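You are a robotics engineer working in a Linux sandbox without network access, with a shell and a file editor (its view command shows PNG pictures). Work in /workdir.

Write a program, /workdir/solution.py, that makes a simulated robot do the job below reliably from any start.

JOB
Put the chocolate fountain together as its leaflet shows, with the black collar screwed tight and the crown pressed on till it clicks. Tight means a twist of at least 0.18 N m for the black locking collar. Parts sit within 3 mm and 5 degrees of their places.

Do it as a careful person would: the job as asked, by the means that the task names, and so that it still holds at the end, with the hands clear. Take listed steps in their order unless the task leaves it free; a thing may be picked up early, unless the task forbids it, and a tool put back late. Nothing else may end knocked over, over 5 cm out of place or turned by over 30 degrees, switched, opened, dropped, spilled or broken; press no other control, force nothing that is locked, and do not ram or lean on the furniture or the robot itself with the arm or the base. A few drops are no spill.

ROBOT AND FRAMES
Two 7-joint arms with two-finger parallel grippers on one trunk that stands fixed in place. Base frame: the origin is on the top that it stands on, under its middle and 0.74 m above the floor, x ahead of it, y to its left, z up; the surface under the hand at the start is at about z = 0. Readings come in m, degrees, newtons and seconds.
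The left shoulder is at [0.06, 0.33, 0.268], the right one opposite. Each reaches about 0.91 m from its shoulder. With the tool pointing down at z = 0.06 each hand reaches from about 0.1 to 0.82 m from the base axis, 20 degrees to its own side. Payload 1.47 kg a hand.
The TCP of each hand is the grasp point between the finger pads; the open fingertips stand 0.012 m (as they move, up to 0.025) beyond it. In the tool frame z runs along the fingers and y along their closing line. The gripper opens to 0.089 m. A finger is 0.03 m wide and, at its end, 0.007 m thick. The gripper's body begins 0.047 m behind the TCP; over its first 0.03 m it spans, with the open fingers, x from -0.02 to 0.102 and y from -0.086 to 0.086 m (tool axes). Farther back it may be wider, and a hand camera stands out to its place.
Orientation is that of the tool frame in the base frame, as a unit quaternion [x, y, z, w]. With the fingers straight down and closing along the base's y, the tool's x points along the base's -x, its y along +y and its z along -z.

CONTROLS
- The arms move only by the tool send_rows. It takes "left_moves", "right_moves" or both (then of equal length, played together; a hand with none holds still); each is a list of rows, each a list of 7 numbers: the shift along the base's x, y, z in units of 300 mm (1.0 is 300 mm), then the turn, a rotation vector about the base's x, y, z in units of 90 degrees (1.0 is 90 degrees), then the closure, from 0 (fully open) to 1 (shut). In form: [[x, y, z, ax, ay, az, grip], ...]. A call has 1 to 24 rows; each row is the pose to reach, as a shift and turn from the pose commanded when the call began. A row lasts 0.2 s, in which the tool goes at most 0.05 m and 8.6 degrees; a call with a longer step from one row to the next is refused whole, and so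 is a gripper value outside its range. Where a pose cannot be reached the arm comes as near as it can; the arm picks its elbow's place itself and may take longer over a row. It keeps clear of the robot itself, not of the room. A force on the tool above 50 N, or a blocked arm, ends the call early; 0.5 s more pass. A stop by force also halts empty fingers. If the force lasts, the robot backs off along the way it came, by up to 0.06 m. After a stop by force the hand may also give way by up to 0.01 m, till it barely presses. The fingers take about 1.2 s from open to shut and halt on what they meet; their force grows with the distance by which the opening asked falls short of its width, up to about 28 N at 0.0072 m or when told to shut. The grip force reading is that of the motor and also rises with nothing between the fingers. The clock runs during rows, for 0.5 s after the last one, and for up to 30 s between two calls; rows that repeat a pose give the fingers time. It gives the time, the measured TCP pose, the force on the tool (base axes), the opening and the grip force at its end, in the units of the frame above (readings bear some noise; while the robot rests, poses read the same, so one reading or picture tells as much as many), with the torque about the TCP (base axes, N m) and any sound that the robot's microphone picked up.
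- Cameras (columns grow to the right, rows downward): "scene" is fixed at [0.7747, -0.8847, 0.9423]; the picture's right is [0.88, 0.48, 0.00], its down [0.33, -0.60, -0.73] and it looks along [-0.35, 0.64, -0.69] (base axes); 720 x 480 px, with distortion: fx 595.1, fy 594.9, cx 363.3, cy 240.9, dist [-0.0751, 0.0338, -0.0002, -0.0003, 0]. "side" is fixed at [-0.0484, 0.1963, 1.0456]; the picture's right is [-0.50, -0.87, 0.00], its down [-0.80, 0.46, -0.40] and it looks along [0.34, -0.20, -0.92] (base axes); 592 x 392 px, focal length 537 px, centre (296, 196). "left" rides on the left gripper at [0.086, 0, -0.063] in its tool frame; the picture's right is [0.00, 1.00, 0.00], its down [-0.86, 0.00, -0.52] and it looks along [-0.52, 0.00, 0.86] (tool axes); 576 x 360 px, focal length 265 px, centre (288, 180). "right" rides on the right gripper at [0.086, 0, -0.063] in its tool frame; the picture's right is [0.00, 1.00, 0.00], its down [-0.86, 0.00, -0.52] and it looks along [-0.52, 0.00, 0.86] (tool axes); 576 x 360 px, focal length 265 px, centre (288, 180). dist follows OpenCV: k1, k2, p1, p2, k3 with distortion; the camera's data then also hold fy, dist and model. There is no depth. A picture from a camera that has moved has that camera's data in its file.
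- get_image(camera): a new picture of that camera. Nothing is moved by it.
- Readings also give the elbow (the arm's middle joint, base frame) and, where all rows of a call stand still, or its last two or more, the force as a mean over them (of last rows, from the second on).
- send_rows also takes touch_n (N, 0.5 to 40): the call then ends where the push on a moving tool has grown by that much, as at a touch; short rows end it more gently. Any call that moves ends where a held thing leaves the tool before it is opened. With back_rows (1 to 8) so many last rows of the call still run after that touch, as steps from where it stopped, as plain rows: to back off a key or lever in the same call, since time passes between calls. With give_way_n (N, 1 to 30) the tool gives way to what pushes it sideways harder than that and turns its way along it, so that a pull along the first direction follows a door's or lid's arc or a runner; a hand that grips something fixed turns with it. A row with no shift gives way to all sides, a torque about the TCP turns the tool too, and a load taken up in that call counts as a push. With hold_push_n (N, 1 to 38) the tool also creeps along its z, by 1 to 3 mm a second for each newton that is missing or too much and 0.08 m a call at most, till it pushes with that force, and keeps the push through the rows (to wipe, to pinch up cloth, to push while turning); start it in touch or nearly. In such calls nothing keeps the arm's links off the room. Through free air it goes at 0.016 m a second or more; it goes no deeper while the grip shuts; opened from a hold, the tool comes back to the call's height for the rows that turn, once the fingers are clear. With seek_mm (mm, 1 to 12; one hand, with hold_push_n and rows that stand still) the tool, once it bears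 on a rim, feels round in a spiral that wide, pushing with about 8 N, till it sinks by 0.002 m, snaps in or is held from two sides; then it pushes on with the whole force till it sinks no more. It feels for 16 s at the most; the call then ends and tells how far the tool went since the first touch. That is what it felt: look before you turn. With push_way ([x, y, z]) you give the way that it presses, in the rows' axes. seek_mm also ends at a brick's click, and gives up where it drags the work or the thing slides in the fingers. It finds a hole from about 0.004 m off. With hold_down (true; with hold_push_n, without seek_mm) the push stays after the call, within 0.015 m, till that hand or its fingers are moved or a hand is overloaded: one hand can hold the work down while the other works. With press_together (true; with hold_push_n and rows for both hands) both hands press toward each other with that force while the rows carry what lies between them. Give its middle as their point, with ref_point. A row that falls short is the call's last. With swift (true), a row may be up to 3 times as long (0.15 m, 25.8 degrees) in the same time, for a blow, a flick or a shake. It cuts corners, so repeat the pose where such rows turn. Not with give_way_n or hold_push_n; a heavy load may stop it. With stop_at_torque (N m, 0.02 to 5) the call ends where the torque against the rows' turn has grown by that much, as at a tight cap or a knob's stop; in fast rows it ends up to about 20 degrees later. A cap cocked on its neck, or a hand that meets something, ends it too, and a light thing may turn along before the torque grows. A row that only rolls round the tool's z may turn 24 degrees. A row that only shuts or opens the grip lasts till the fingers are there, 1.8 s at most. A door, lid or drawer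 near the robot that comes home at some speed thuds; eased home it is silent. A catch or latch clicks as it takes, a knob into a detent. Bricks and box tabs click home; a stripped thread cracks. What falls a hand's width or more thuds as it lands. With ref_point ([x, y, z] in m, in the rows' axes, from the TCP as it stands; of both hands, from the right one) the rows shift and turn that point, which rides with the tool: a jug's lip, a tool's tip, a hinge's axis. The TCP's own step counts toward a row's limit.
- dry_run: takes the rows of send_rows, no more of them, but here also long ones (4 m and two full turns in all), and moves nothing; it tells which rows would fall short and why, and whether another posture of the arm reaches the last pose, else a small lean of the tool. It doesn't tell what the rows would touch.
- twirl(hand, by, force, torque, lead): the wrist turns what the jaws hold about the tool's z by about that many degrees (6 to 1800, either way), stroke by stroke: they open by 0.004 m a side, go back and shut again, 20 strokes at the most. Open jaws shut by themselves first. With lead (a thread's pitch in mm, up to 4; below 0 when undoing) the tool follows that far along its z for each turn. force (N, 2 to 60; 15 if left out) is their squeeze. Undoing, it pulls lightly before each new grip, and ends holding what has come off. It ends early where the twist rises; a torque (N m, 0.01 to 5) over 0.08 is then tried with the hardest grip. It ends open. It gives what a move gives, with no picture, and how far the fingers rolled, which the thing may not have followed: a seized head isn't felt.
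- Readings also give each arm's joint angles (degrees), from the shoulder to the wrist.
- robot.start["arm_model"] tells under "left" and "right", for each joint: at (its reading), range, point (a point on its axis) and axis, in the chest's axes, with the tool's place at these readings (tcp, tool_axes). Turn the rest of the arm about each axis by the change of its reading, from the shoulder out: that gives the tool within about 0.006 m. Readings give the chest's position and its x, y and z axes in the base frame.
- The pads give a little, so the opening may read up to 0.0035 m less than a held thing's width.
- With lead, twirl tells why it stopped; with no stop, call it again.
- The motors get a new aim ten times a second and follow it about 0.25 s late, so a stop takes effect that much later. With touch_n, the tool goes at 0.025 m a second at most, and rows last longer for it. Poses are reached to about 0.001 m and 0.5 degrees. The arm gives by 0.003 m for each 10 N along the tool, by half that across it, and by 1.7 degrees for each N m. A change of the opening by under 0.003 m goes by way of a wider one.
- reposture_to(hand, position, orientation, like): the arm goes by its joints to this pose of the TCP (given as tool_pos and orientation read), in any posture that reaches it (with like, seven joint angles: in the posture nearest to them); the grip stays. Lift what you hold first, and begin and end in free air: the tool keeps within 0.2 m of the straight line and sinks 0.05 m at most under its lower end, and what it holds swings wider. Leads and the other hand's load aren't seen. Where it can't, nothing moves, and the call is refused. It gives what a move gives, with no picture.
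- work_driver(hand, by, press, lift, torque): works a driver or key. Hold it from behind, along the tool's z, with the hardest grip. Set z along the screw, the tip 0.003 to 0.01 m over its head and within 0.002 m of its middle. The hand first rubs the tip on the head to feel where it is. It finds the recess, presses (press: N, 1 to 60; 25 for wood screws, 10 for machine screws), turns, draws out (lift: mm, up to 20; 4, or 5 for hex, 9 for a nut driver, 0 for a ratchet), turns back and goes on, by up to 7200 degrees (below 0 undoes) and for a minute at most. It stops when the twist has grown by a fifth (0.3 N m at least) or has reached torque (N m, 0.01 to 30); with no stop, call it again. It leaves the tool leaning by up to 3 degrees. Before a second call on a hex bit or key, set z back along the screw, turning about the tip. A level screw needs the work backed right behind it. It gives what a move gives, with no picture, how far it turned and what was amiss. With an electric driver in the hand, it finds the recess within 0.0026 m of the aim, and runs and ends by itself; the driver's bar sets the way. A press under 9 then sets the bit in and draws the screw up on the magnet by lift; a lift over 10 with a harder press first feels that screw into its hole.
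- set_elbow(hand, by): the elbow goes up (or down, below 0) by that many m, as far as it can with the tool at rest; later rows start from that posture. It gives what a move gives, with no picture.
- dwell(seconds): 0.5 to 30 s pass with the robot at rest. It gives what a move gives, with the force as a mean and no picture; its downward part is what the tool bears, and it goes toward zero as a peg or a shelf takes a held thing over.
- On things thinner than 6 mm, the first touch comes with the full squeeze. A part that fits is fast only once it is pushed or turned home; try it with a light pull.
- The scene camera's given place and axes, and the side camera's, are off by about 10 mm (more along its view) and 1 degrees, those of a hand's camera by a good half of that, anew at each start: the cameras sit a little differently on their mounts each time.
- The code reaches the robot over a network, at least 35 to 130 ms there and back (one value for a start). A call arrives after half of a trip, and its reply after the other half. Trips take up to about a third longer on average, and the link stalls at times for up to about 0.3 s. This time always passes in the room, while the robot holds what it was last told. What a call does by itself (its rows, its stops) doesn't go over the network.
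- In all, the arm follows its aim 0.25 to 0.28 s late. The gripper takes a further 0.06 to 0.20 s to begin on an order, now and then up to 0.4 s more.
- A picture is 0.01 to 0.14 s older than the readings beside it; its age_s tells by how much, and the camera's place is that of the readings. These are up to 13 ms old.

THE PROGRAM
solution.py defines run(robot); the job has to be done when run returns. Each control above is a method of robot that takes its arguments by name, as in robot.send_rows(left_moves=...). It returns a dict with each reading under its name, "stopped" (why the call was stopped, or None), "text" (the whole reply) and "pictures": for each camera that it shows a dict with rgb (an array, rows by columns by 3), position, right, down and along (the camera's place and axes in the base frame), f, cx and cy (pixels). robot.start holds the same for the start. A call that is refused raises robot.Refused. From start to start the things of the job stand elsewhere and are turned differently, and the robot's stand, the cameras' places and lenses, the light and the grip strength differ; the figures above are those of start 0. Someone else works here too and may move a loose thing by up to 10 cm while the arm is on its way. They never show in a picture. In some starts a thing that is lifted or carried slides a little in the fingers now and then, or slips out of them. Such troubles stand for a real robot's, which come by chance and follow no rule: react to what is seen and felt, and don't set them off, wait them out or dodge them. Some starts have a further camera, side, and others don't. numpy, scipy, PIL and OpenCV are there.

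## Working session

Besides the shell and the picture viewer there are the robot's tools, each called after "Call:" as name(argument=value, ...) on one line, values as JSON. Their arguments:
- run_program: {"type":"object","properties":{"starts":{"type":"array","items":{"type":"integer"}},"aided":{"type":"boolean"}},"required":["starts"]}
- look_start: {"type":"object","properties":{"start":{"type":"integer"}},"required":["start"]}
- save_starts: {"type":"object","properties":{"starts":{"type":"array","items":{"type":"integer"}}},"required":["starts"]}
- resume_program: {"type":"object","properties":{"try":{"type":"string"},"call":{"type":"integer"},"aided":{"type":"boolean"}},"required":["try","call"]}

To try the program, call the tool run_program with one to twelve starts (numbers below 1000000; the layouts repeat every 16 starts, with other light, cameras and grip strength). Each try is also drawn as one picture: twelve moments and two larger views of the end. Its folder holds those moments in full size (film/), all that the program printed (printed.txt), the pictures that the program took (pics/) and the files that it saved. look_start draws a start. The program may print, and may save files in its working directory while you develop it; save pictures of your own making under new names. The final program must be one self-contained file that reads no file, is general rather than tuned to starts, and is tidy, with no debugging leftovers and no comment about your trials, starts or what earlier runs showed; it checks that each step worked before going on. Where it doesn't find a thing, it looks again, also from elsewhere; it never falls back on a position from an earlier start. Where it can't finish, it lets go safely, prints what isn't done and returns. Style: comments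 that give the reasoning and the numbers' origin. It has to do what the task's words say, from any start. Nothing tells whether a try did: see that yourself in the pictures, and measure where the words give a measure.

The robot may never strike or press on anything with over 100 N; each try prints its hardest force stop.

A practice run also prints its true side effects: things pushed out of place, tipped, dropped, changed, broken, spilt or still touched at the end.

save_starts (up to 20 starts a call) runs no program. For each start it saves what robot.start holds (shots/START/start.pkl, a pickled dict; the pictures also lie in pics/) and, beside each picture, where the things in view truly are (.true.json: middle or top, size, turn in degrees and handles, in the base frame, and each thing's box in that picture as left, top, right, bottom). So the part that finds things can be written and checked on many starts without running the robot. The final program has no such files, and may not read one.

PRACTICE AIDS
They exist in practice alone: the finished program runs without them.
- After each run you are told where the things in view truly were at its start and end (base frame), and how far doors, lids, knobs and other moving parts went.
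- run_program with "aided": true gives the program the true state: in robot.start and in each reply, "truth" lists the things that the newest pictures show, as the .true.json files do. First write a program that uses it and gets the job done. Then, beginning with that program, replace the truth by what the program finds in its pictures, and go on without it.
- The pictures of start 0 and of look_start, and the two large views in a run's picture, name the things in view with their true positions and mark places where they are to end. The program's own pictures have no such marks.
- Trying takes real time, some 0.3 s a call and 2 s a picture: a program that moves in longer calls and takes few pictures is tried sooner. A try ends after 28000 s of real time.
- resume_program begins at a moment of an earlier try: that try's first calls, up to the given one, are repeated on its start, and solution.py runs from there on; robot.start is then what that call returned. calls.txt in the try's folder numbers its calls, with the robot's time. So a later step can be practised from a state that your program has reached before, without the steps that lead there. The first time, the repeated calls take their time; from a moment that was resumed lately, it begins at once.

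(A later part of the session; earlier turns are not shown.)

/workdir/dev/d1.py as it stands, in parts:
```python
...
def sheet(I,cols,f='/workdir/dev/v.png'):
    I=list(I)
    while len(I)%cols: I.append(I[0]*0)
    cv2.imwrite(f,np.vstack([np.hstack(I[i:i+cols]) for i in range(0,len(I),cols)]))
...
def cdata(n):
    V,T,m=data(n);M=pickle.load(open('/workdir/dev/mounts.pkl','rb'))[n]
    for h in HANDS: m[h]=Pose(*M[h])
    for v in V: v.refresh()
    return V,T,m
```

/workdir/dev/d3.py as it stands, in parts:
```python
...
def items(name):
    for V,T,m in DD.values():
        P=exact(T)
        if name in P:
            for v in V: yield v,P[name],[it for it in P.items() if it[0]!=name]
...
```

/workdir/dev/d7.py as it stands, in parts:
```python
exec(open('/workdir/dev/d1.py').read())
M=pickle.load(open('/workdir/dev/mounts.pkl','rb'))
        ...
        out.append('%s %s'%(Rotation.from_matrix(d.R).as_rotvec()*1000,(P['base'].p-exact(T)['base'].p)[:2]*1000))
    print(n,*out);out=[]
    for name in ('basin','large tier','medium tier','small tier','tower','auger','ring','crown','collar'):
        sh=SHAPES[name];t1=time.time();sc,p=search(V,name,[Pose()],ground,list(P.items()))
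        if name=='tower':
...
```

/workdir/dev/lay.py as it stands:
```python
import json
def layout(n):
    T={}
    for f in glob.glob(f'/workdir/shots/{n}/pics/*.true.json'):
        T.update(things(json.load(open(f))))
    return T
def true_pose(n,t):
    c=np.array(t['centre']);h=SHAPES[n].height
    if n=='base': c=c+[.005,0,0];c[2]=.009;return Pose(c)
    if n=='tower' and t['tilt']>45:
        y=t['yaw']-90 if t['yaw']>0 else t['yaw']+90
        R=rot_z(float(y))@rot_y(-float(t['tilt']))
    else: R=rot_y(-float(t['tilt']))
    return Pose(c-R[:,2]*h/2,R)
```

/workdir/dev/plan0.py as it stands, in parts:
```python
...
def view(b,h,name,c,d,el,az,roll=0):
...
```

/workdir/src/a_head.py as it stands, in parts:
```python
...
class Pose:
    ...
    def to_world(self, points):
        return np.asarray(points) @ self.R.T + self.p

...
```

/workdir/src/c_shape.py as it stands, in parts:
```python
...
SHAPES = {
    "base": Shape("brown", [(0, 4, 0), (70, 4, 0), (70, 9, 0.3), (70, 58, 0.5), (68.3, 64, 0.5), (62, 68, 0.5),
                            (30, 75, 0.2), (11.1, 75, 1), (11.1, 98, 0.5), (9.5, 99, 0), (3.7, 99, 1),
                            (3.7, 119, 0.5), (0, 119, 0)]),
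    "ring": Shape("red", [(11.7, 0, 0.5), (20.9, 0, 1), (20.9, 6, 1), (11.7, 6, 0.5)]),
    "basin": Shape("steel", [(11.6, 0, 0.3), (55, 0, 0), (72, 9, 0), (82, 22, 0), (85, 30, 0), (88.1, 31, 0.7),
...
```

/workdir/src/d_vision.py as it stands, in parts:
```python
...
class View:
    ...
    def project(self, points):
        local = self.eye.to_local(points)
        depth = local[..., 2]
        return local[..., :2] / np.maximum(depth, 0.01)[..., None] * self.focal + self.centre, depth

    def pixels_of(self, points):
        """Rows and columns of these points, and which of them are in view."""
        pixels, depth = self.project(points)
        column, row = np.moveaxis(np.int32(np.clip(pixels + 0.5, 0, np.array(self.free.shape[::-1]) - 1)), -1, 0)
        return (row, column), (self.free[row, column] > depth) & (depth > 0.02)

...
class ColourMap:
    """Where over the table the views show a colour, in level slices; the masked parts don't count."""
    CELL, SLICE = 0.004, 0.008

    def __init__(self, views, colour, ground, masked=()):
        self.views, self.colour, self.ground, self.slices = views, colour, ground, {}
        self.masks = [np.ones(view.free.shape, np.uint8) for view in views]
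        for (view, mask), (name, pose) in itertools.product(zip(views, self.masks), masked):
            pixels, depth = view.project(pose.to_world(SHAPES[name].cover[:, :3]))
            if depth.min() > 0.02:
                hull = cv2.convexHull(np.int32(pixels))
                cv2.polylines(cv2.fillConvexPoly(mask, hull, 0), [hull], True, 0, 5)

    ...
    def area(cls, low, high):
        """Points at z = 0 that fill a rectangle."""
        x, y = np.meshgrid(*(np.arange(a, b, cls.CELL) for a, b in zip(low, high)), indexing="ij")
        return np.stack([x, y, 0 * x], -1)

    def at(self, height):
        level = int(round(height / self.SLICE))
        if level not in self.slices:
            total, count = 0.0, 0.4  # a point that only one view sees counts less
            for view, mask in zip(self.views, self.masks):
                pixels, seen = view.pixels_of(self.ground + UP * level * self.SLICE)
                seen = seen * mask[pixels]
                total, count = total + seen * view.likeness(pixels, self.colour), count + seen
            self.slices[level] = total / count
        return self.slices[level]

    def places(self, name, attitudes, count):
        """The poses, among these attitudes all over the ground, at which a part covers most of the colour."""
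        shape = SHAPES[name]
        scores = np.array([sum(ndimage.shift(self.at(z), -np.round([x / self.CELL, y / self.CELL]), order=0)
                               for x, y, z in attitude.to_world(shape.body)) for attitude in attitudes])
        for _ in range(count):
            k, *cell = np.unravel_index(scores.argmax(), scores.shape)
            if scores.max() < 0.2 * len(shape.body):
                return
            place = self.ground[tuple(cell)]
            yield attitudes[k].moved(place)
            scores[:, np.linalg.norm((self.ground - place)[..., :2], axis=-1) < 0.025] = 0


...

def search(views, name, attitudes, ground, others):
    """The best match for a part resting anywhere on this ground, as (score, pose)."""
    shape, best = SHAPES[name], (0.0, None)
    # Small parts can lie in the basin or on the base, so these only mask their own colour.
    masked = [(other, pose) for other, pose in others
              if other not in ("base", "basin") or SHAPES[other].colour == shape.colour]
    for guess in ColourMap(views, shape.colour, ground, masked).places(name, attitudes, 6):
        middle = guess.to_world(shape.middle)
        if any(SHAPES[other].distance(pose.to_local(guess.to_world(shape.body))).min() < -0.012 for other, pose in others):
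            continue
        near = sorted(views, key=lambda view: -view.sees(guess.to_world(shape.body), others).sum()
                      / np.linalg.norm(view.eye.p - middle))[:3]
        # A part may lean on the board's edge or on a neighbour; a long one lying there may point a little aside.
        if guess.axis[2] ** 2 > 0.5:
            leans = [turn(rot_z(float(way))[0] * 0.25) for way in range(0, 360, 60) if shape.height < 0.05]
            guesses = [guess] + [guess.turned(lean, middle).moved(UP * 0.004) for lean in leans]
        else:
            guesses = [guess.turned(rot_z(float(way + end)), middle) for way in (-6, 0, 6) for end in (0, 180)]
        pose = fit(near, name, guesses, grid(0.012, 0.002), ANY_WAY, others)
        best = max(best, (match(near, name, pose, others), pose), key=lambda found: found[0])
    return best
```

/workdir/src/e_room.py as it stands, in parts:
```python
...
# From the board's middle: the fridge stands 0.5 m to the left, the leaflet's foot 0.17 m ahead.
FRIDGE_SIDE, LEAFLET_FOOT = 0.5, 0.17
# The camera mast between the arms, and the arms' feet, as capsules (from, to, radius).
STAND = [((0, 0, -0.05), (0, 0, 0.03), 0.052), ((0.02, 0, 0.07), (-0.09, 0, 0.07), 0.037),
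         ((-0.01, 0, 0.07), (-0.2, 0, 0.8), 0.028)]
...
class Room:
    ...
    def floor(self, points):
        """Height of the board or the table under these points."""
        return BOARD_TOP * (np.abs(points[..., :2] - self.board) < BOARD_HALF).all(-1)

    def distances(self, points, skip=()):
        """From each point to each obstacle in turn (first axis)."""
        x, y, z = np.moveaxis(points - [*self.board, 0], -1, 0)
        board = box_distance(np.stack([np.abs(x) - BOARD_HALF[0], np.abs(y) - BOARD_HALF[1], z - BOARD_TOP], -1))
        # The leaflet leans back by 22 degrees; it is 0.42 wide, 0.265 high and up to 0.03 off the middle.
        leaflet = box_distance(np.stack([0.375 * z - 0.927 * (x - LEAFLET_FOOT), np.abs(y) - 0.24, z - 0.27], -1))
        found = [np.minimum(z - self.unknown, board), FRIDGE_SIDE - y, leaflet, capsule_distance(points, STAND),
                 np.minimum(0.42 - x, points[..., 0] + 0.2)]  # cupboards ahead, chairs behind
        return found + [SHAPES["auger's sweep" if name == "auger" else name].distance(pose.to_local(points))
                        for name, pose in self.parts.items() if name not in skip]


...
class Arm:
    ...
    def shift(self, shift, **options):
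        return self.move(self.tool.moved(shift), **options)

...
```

```bash
cd /workdir; python3 - <<'E'
exec(open('/workdir/dev/d1.py').read())
I=[]
for n in (1,11):
    V,T,m=cdata(n);b=np.array(T['board']['centre'][:2]);x,y=np.meshgrid(np.arange(-.55,.45,.0016),np.arange(-.56,.56,.0016),indexing='ij');G=np.stack([x+b[0],y+b[1],0*x],-1)
    L=[]
    for v in V:
        px,seen=v.pixels_of(G);L.append(np.where(seen[...,None],v.rgb[px],np.nan))
    im=np.ascontiguousarray(np.uint8(np.nan_to_num(np.nanmedian(L,0)))[:,:,::-1])
    for t in np.arange(-.5,.51,.1):
        cv2.putText(im,'%.1f'%t,(0,int((t+.55)/.0016)),0,.4,(0,255,255));cv2.putText(im,'%.1f'%t,(int((t+.56)/.0016),10),0,.4,(0,255,255))
        for u in np.arange(-.5,.51,.05): cv2.circle(im,(int((t+.56)/.0016),int((u+.55)/.0016)),1,(255,0,255),-1);cv2.circle(im,(int((u+.56)/.0016),int((t+.55)/.0016)),1,(255,0,255),-1)
    I.append(im)
sheet(I,2)
E
```

```text
<stdin>:8: RuntimeWarning: All-NaN slice encountered
```

View /workdir/dev/v.png

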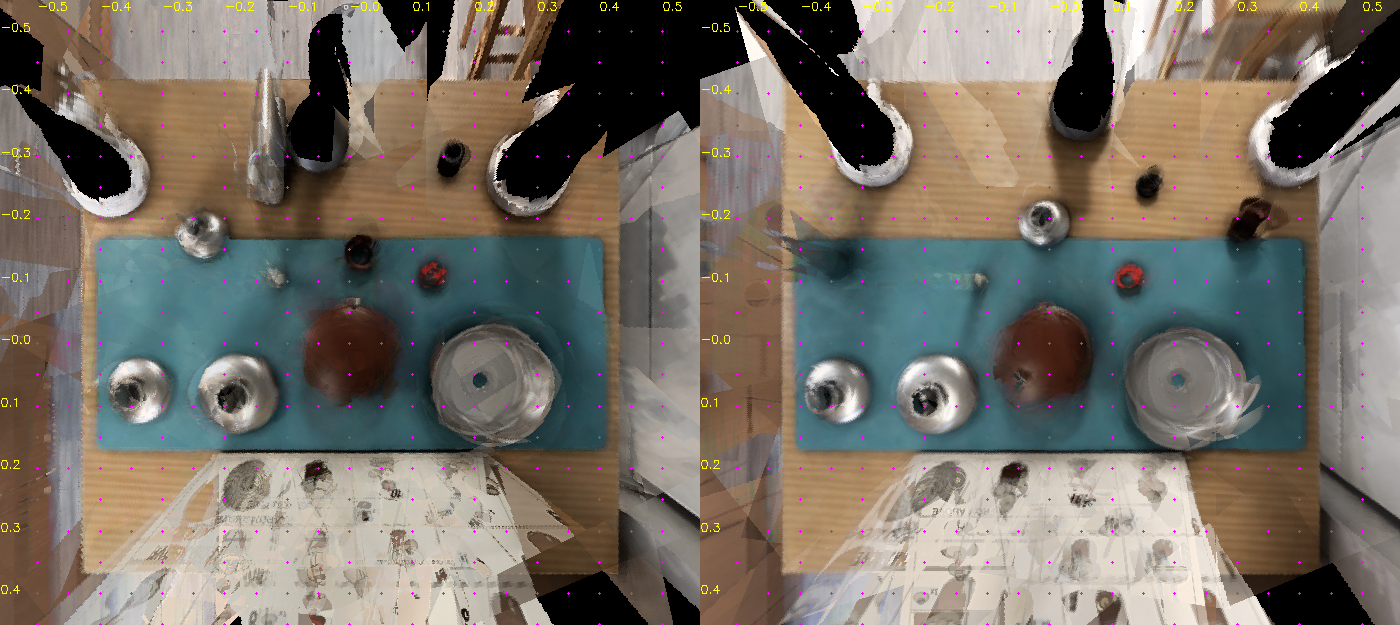

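```bash
cd /workdir; python3 - <<'E'
s=open('src/d_vision.py').read()
s=s.replace('''"""Where over the table the views show a colour, in level slices; the masked parts don't count."""''','''"""Where the views show a colour, in slices over the ground. Masked things (clouds of points) don't count."""''')
s=s.replace('''        for (view, mask), (name, pose) in itertools.product(zip(views, self.masks), masked):
            pixels, depth = view.project(pose.to_world(SHAPES[name].cover[:, :3]))
            if depth.min() > 0.02:
                hull = cv2.convexHull(np.int32(pixels))
''','''        for (view, mask), cloud in itertools.product(zip(views, self.masks), masked):
            pixels, depth = view.project(cloud)
            if depth.max() > 0.02:
                hull = cv2.convexHull(np.int32(pixels[depth > 0.02]))
''')
s=s.replace('''def search(views, name, attitudes, ground, others):
    """The best match for a part resting anywhere on this ground, as (score, pose)."""
    shape, best = SHAPES[name], (0.0, None)
    # Small parts can lie in the basin or on the base, so these only mask their own colour.
    masked = [(other, pose) for other, pose in others
              if other not in ("base", "basin") or SHAPES[other].colour == shape.colour]
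    for guess in ColourMap(views, shape.colour, ground, masked).places(name, attitudes, 6):
''','''def search(views, name, attitudes, room):
    """The best match for a part resting anywhere on the table in one of these attitudes, as (score, pose)."""
    shape, others, best = SHAPES[name], room.without(name), (0.0, None)
    # Small parts can lie in the basin or on the base, so these only mask their own colour.
    masked = [pose.to_world(SHAPES[other].cover[:, :3]) for other, pose in others
              if other not in ("base", "basin") or SHAPES[other].colour == shape.colour]
    for guess in ColourMap(views, shape.colour, room.ground(), masked + [room.leaflet()]).places(name, attitudes, 6):
''')
s=s.replace('''        scores = np.array([sum(ndimage.shift(self.at(z), -np.round([x / self.CELL, y / self.CELL]), order=0)
                               for x, y, z in attitude.to_world(shape.body)) for attitude in attitudes])
''','''        scores = np.array([sum(cv2.warpAffine(self.at(z), np.array([[1, 0, -y / self.CELL], [0, 1, -x / self.CELL]]),
                                              self.ground.shape[1::-1])
                               for x, y, z in attitude.to_world(shape.body)) for attitude in attitudes])
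''').replace("self.slices[level] = total / count","self.slices[level] = np.float32(total / count)")
open('src/d_vision.py','w').write(s)
s=open('src/e_room.py').read()
s=s.replace('''FRIDGE_SIDE, LEAFLET_FOOT = 0.5, 0.17
''','''FRIDGE_SIDE, LEAFLET_FOOT = 0.5, 0.17
TABLE_LOW, TABLE_HIGH = np.array([-0.42, -0.425]), np.array([0.37, 0.425])
''')
s=s.replace('''    def distances(self, points, skip=()):''','''    def without(self, *names):
        return [(name, pose) for name, pose in self.parts.items() if name not in names]

    def ground(self):
        """Points all over the table on which a part could rest, the fountain's top included."""
        ground = ColourMap.area(self.board + TABLE_LOW, self.board + TABLE_HIGH)
        ground[..., 2] = self.floor(ground)
        for name, reach, height in (("base", 0.06, 0.073), ("basin", 0.08, 0.003)):
            if name in self.parts:
                pose = self.parts[name]
                ground[np.linalg.norm((ground - pose.p)[..., :2], axis=-1) < reach, 2] = pose.p[2] + height
        return ground

    def leaflet(self):
        """Points over the leaflet's face."""
        return np.array([[*self.board + [LEAFLET_FOOT + 0.405 * z, y], z]
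                         for y in np.linspace(-0.23, 0.23, 9) for z in np.linspace(0, 0.27, 6)])

    def distances(self, points, skip=()):''').replace('''for name, pose in self.parts.items() if name not in skip]''','''for name, pose in self.without(*skip)]''')
open('src/e_room.py','w').write(s)
s=open('dev/d7.py').read()
s=s.replace("ground,list(P.items()))","room)").replace("    print(n,*out);out=[]","    out=[str(n)];room.parts=P")
s=s.replace("    for name in ('basin','large","""    for name in ('basin','large""")
open('dev/d7.py','w').write(s)
E
cat > dev/par.sh <<'E'
#!/bin/bash
# par.sh script list1 list2
export OMP_NUM_THREADS=1 OPENBLAS_NUM_THREADS=1
cd /workdir; python3 $1 $2 > /tmp/a.txt 2>&1 & python3 $1 $3 > /tmp/b.txt 2>&1; wait; cat /tmp/a.txt /tmp/b.txt
E
chmod +x dev/par.sh; dev/par.sh dev/d7.py "0 1 2 3 4 5" "6 7 8 9 10 11"
```

```text
    0 | bas 0.74 2.5/0 | lar 0.70 2.4/1 | med 0.73 1.9/0 | sma 0.67 0.6/1 | (0.27) | tow 0.32 446.6/1 | aug 0.43 1.2/0 | rin 0.80 2.5/1 | cro 0.68 2.2/2 | col 0.49 2.3/-1 17 s
    1 | bas 0.84 1.9/0 | lar 0.71 1.5/1 | med 0.71 1.5/0 | sma 0.64 5.5/2 | (0.34) | tow 0.43 218.1/-91 | aug 0.48 1.6/0 | rin 0.75 1.5/3 | cro 0.58 1.6/0 | col 0.69 4.9/2 17 s
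    2 | bas 0.82 2.2/0 | lar 0.73 1.5/0 | med 0.72 3.0/2 | sma 0.73 1.7/1 | (0.31) | tow 0.38 316.1/93 | aug 0.56 0.9/0 | rin 0.82 2.4/2 | cro 0.62 3.5/2 | col 0.61 3.4/1 16 s
    3 | bas 0.83 1.6/0 | lar 0.76 2.4/1 | med 0.75 1.9/1 | sma 0.73 3.6/2 | (0.37) | tow 0.39 368.6/95 | aug 0.57 0.9/0 | rin 0.81 2.4/2 | cro 0.59 3.7/-2 | col 0.60 3.1/0 16 s
    4 | bas 0.80 2.0/0 | lar 0.71 2.1/2 | med 0.69 2.1/1 | sma 0.69 1.4/1 | (0.35) | tow 0.38 78.0/-2 | aug 0.49 1.3/1 | rin 0.82 1.6/1 | cro 0.50 2.0/3 | col 0.62 3.5/1 18 s
    5 | bas 0.84 1.7/0 | lar 0.73 1.9/0 | med 0.76 1.8/1 | sma 0.74 1.7/2 | (0.38) | tow 0.38 531.2/-93 | aug 0.51 0.8/0 | rin 0.81 1.5/2 | cro 0.65 2.2/2 | col 0.57 2.3/1 17 s
    6 | bas 0.76 2.0/0 | lar 0.69 1.3/2 | med 0.69 1.9/2 | sma 0.73 3.8/-0 | (0.33) | tow 0.52 2.4/-1 | aug 0.50 1.7/0 | rin 0.77 2.7/2 | cro 0.58 3.4/2 | col 0.55 1.4/1 18 s
    7 | bas 0.82 1.9/0 | lar 0.67 2.1/1 | med 0.58 4.4/1 | sma 0.65 5.4/4 | (0.36) | tow 0.47 3.1/-0 | aug 0.48 2.4/0 | rin 0.77 1.5/1 | cro 0.62 1.8/1 | col 0.53 1.1/1 17 s
    8 | bas 0.80 1.9/0 | lar 0.74 1.2/1 | med 0.69 1.3/1 | sma 0.73 1.9/1 | (0.28) | tow 0.56 2.0/0 | aug 0.43 2.3/0 | rin 0.80 1.3/4 | cro 0.56 3.6/-4 | col 0.56 2.0/1 17 s
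    9 | bas 0.83 2.0/0 | lar 0.74 2.4/0 | med 0.72 1.6/1 | sma 0.58 6.7/-8 | (0.30) | tow 0.35 193.4/-93 | aug 0.55 1.6/1 | rin 0.84 2.1/2 | cro 0.57 2.5/0 | col 0.55 2.4/1 18 s
    10 | bas 0.84 1.9/0 | lar 0.74 1.3/0 | med 0.72 2.1/1 | sma 0.52 3.8/-3 | (0.35) | tow 0.39 560.4/95 | aug 0.49 1.9/0 | rin 0.84 1.6/1 | cro 0.61 2.7/1 | col 0.58 2.1/1 25 s
    11 | bas 0.79 1.2/0 | lar 0.74 1.5/1 | med 0.73 1.2/1 | sma 0.68 2.6/4 | (0.36) | tow 0.36 701.1/5 | aug 0.51 0.8/0 | rin 0.81 2.8/1 | cro 0.58 2.6/0 | col 0.53 3.7/3 18 s
```

```bash
cd /workdir && ls && wc -l src/*.py dev/*.py && cat src/a_head.py src/b_arm.py
```

```text
dev
pics
runs
shots
solution.py
src
start0
    92 src/a_head.py
   153 src/b_arm.py
   126 src/c_shape.py
   301 src/d_vision.py
   292 src/e_room.py
    36 dev/cal0.py
    41 dev/cal1.py
    40 dev/carve.py
    28 dev/carve2.py
    30 dev/d1.py
    19 dev/d2.py
    51 dev/d3.py
    22 dev/d4.py
    22 dev/d5.py
     7 dev/d6.py
    23 dev/d7.py
    20 dev/e2.py
    23 dev/e3.py
    30 dev/fake.py
     5 dev/fk0.py
    59 dev/kin.py
    19 dev/kin0.py
    52 dev/kinlib.py
    14 dev/lay.py
    50 dev/lib0.py
    27 dev/meas.py
    10 dev/mont.py
    85 dev/plan0.py
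    11 dev/sheet.py
    10 dev/sum.py
    31 dev/t1.py
     2 dev/util.py
    19 dev/wall.py
   107 dev/x0.py
    21 dev/x1.py
    13 dev/x2.py
    27 dev/x3.py
    15 dev/x4.py
    14 dev/x5.py
    18 dev/x6.py
    19 dev/x7.py
    23 dev/x8.py
    35 dev/x9.py
  2042 total
"""Assemble the chocolate fountain as its leaflet shows.

Order: sealing ring, basin, locking collar (screwed tight), auger, tower, large, medium and small
tier, crown (pressed till it clicks). All of them are round and go down one axis with about 0.6 mm
of play, so each is handled alike: find it by its outline, grip it, measure it in the fingers,
lower it by feel, and look that it sits. Lengths are in m and angles in degrees unless noted.
"""
import collections
import itertools

import cv2
import numpy as np
from scipy import ndimage
from scipy.spatial.transform import Rotation

UP = np.array([0.0, 0.0, 1.0])
HANDS = ("right", "left")
OTHER = {"right": "left", "left": "right"}


class Trouble(Exception):
    """A step did not go as planned."""


# ---------------------------------------------------------------------------------- geometry

def unit(v):
    return np.asarray(v, float) / np.linalg.norm(v, axis=-1, keepdims=True)


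def turn(vector):
    """Rotation matrix of a rotation vector given in radians."""
    return Rotation.from_rotvec(vector).as_matrix()


def rot_z(angle):
    c, s = np.cos(np.radians(angle)), np.sin(np.radians(angle))
    o = np.zeros_like(c)
    return np.stack([c, -s, o, s, c, o, o, o, o + 1], -1).reshape(np.shape(angle) + (3, 3))


def rot_y(angle):
    c, s = np.cos(np.radians(angle)), np.sin(np.radians(angle))
    o = np.zeros_like(c)
    return np.stack([c, o, s, o, o + 1, o, -s, o, c], -1).reshape(np.shape(angle) + (3, 3))


def angle_between(a, b):
    return np.degrees(np.arctan2(np.linalg.norm(np.cross(a, b)), np.dot(a, b)))


def swing(a, b):
    """The smallest rotation that takes direction a to direction b."""
    normal = np.cross(a, b)
    if np.linalg.norm(normal) < 1e-9:
        normal = np.cross(a, [0.6, 0.8, 0.0])
    return turn(unit(normal) * np.radians(angle_between(a, b)))


class Pose:
    """A place p and axes R (as columns). A part's pose has p at its foot and z along its axis."""

    def __init__(self, p=(0, 0, 0), R=np.eye(3)):
        self.p, self.R = np.array(p, float), np.array(R, float)

    def __mul__(self, other):
        return Pose(self.p + self.R @ other.p, self.R @ other.R)

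    def inverse(self):
        return Pose(-self.p @ self.R, self.R.T)

    def to_world(self, points):
        return np.asarray(points) @ self.R.T + self.p

    def to_local(self, points):
        return (np.asarray(points) - self.p) @ self.R

    def moved(self, shift):
        return Pose(self.p + shift, self.R)

    def turned(self, rotation, about):
        return Pose(about + rotation @ (self.p - about), rotation @ self.R)

    @property
    def axis(self):
        return self.R[:, 2]


def tool_axes(heading, lean=0.0):
    """Fingers down with the camera looking toward heading; lean swings the fingers that way too."""
    return rot_z(heading) @ rot_y(180.0 - lean)


# ------------------------------------------------------------------------------------- the arms
# The right arm as robot.start["arm_model"] gives it, turned back to all joints at zero: its axes
# run z, y, z, y, z, y, z. The left arm is its mirror image.

SHOULDER = np.array([0.06, -0.33, 0.268])
UPPER_ARM = np.array([0.0525, 0.0, 0.293])
FOREARM = np.array([-0.0775, 0.0, 0.3425])
WRIST = np.array([-0.076, 0.0, 0.2468])
MIRROR = {"right": np.array([1.0, 1.0, 1.0]), "left": np.array([1.0, -1.0, 1.0])}
TOOL_AT_ZERO = np.diag([-1.0, -1.0, 1.0])
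# Plans keep to elbow-up postures well inside the joints' ranges. There the arm cannot meet itself,
# so the robot has no reason to swap a planned posture for another one far away.
JOINT_LOW = np.array([-70.0, -70, -100, 30, -125, -70, -167])
JOINT_HIGH = np.array([150.0, 95, 100, 158, 125, 150, 167])

# The links' shells as capsules (from, to, radius; mm in each link's frame), as pictures show them.
LINK_SHELLS = (
    [((0, 0, 0), (0, 30, 0), 50)],
    [((0, 85, 0), (0, 80, 130), 46), ((0, 40, 140), (0, 0, 150), 47), ((0, 0, 190), (0, 0, 190), 47)],
    [((15, 0, 230), (52, 15, 293), 48), ((52, -20, 293), (52, -20, 293), 47)],
    [((0, -78, 0), (-77, -75, 107), 45), ((-77, -35, 112), (-77, 0, 117), 45),
     ((-77, 0, 150), (-77, 0, 177), 44)],
    [((0, 0, -130), (0, -10, -115), 44), ((0, -45, -85), (0, -62, -35), 33), ((0, -55, 0), (0, -20, 0), 42)],
    [((0, 10, 0), (-76, 0, 0), 48), ((-76, 0, 35), (-76, 0, 90), 48)],
)
# The gripper's body, the box on its back, and the camera on its stalk (mm, tool frame).
HAND_SHELLS = [((0, -28, -69), (0, 28, -69), 26), ((0, -22, -95), (0, 22, -95), 33),
               ((0, -10, -130), (0, 10, -130), 41), ((-45, 0, -92), (-45, 0, -108), 21),
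               ((45, 0, -117), (80, 0, -92), 9), ((94, 0, -83), (94, 0, -83), 21)]
FULL_GAP = 0.089
FINGER_HALF_WIDTH = 0.016
CAMERA_MOUNT = Pose((0.086, 0.0, -0.063), rot_y(-31.15) @ rot_z(90.0))


def balls(capsules):
    """Rows (x, y, z, radius) in m of balls strung along capsules given in mm."""
    rows = [[*centre, radius] for a, b, radius in capsules
            for centre in np.linspace(a, b, int(np.ceil(np.linalg.norm(np.subtract(a, b)) / radius)) + 1)]
    return np.array(rows) / 1000


LINK_BALLS = [balls(shells) for shells in LINK_SHELLS]
LINK_OF_BALL = np.concatenate([[i] * len(b) for i, b in enumerate(LINK_BALLS)])
LINK_RADII = np.concatenate(LINK_BALLS)[:, 3]


def fingertip(gap):
    """How far the fingertips stand beyond the TCP: they swing on links of 55 mm, 12 mm when open."""
    sideways = 0.0355 - (FULL_GAP - gap) / 2
    return 0.012 + np.sqrt(0.055 ** 2 - sideways ** 2) - 0.042


def hand_balls(gap):
    """The gripper as balls in the tool frame, with the fingers this far apart."""
    tip, inner = 1000 * fingertip(gap), 500 * gap
    knuckle = (52 + 0.38 * 1000 * gap - 5, -38 - 0.3 * 1000 * gap)
    capsules = list(HAND_SHELLS)
    for side in (1, -1):
        for back, thick in ((3.5, 3.5), (9, 3.5), (17, 6), (27, 6), (37, 6)):
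            y, x = side * (inner + thick), 16 - thick
            capsules.append(((-x, y, tip - back), (x, y, tip - back), thick))
        capsules.append(((0, side * (inner + 12), tip - 48), (0, side * knuckle[0], knuckle[1]), 12))
    return balls(capsules)


def link_frames(q):
    """Axes and origins of the right arm's seven links for joint angles q (any leading shape)."""
    q = np.asarray(q, float)
    axes = [rot_z(q[..., 0])]
    for j in range(1, 7):
        axes.append(axes[-1] @ (rot_y if j % 2 else rot_z)(q[..., j]))
    shoulder = np.broadcast_to(SHOULDER, q.shape[:-1] + (3,))
    elbow = shoulder + axes[2] @ UPPER_ARM
    wrist = elbow + axes[3] @ FOREARM
    return axes, [shoulder, shoulder, shoulder, elbow, wrist, wrist, wrist + axes[5] @ WRIST]


def mirrored(hand, p, R):
    m = MIRROR[hand]
    return p * m, R * m * m[:, None]


def forward(hand, q):
    """Place and axes of the tool."""
    axes, origins = link_frames(q)
    return mirrored(hand, origins[6], axes[6] @ TOOL_AT_ZERO)


def arm_centres(hand, q):
    axes, origins = link_frames(q)
    return np.concatenate([origins[i][..., None, :] + b[:, :3] @ np.swapaxes(axes[i], -1, -2)
                           for i, b in enumerate(LINK_BALLS)], -2) * MIRROR[hand]


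def postures(hand, tools):
    """Joint angles that put the tool at these poses, and which pose each set belongs to.

    There is a set for every 4 degrees of the last joint. That joint fixes the wrist point, whose
    distance from the shoulder fixes the elbow, and the forearm must stand square to the wrist's hinge.
    """
    which, q7 = (v.ravel() for v in np.meshgrid(np.arange(len(tools)), np.arange(-164.0, 165.0, 4.0)))
    p, R = mirrored(hand, np.array([t.p for t in tools])[which], np.array([t.R for t in tools])[which])
    R6 = R @ TOOL_AT_ZERO @ rot_z(-q7)
    reach, hinge = p - R6 @ WRIST - SHOULDER, R6[:, :, 1]
    a, b = np.linalg.norm(UPPER_ARM), np.linalg.norm(FOREARM)
    found = []
    with np.errstate(invalid="ignore", divide="ignore"):
        bend = np.arccos(((reach ** 2).sum(1) - a * a - b * b) / (2 * a * b))
        q4 = np.degrees(bend + np.arctan2(UPPER_ARM[0], UPPER_ARM[2]) - np.arctan2(FOREARM[0], FOREARM[2]))
        in_forearm = rot_y(-q4) @ UPPER_ARM + FOREARM
        flat = reach - (reach * hinge).sum(1, keepdims=True) * hinge
        cosine = in_forearm[:, 2:] / np.linalg.norm(flat, axis=1, keepdims=True)
        for elbow_side in (1, -1):
            z = cosine * unit(flat) + elbow_side * np.sqrt(1 - cosine ** 2) * np.cross(hinge, unit(flat))
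            x = (reach - in_forearm[:, 2:] * z) / in_forearm[:, :1]
            R4 = np.stack([x, np.cross(z, x), z], -1)
            R3, rest = R4 @ rot_y(-q4), np.swapaxes(R4, 1, 2) @ R6
            for s in (1, -1):
                q1, q2, q3, q5, q6 = np.degrees([
                    np.arctan2(s * R3[:, 1, 2], s * R3[:, 0, 2]), s * np.arccos(R3[:, 2, 2]),
                    np.arctan2(s * R3[:, 2, 1], -s * R3[:, 2, 0]),
                    np.arctan2(-rest[:, 0, 1], rest[:, 1, 1]), np.arctan2(-rest[:, 2, 0], rest[:, 2, 2])])
                found.append(np.stack([q1, q2, q3, q4, q5, q6, q7], 1))
        found = np.concatenate(found)
        within = ((found > JOINT_LOW) & (found < JOINT_HIGH)).all(1)
    return found[within], np.tile(which, 4)[within]


def follow(hand, q, tool):
    """The postures on a straight way to this pose with the least joint motion, as rows are played.

    None if the way leaves the joints' ranges or crosses a singular posture.
    """
    p, R = mirrored(hand, tool.p, tool.R)
    p0, R0 = forward("right", q)
    twist = Rotation.from_matrix(R @ R0.T).as_rotvec()
    steps = int(max(np.linalg.norm(p - p0) / 0.012, np.linalg.norm(twist) / 0.08)) + 1
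    way = [np.array(q, float)]
    for share in np.arange(1, steps + 1) / steps:
        q, aim = way[-1], turn(twist * share) @ R0
        for _ in range(2):
            axes, origins = link_frames(q)
            hinges = np.array([axes[j][:, 1 if j % 2 else 2] for j in range(7)])
            jacobian = np.hstack([np.cross(hinges, origins[6] - np.array(origins)), hinges]).T
            miss = np.r_[p0 + (p - p0) * share - origins[6],
                         Rotation.from_matrix(aim @ (axes[6] @ TOOL_AT_ZERO).T).as_rotvec()]
            q = q + np.degrees(np.linalg.pinv(jacobian) @ miss)
        if np.abs(q - way[-1]).max() > 14 or (q < JOINT_LOW - 5).any() or (q > JOINT_HIGH + 3).any():
            return None
        way.append(q)
    return np.array(way)
```

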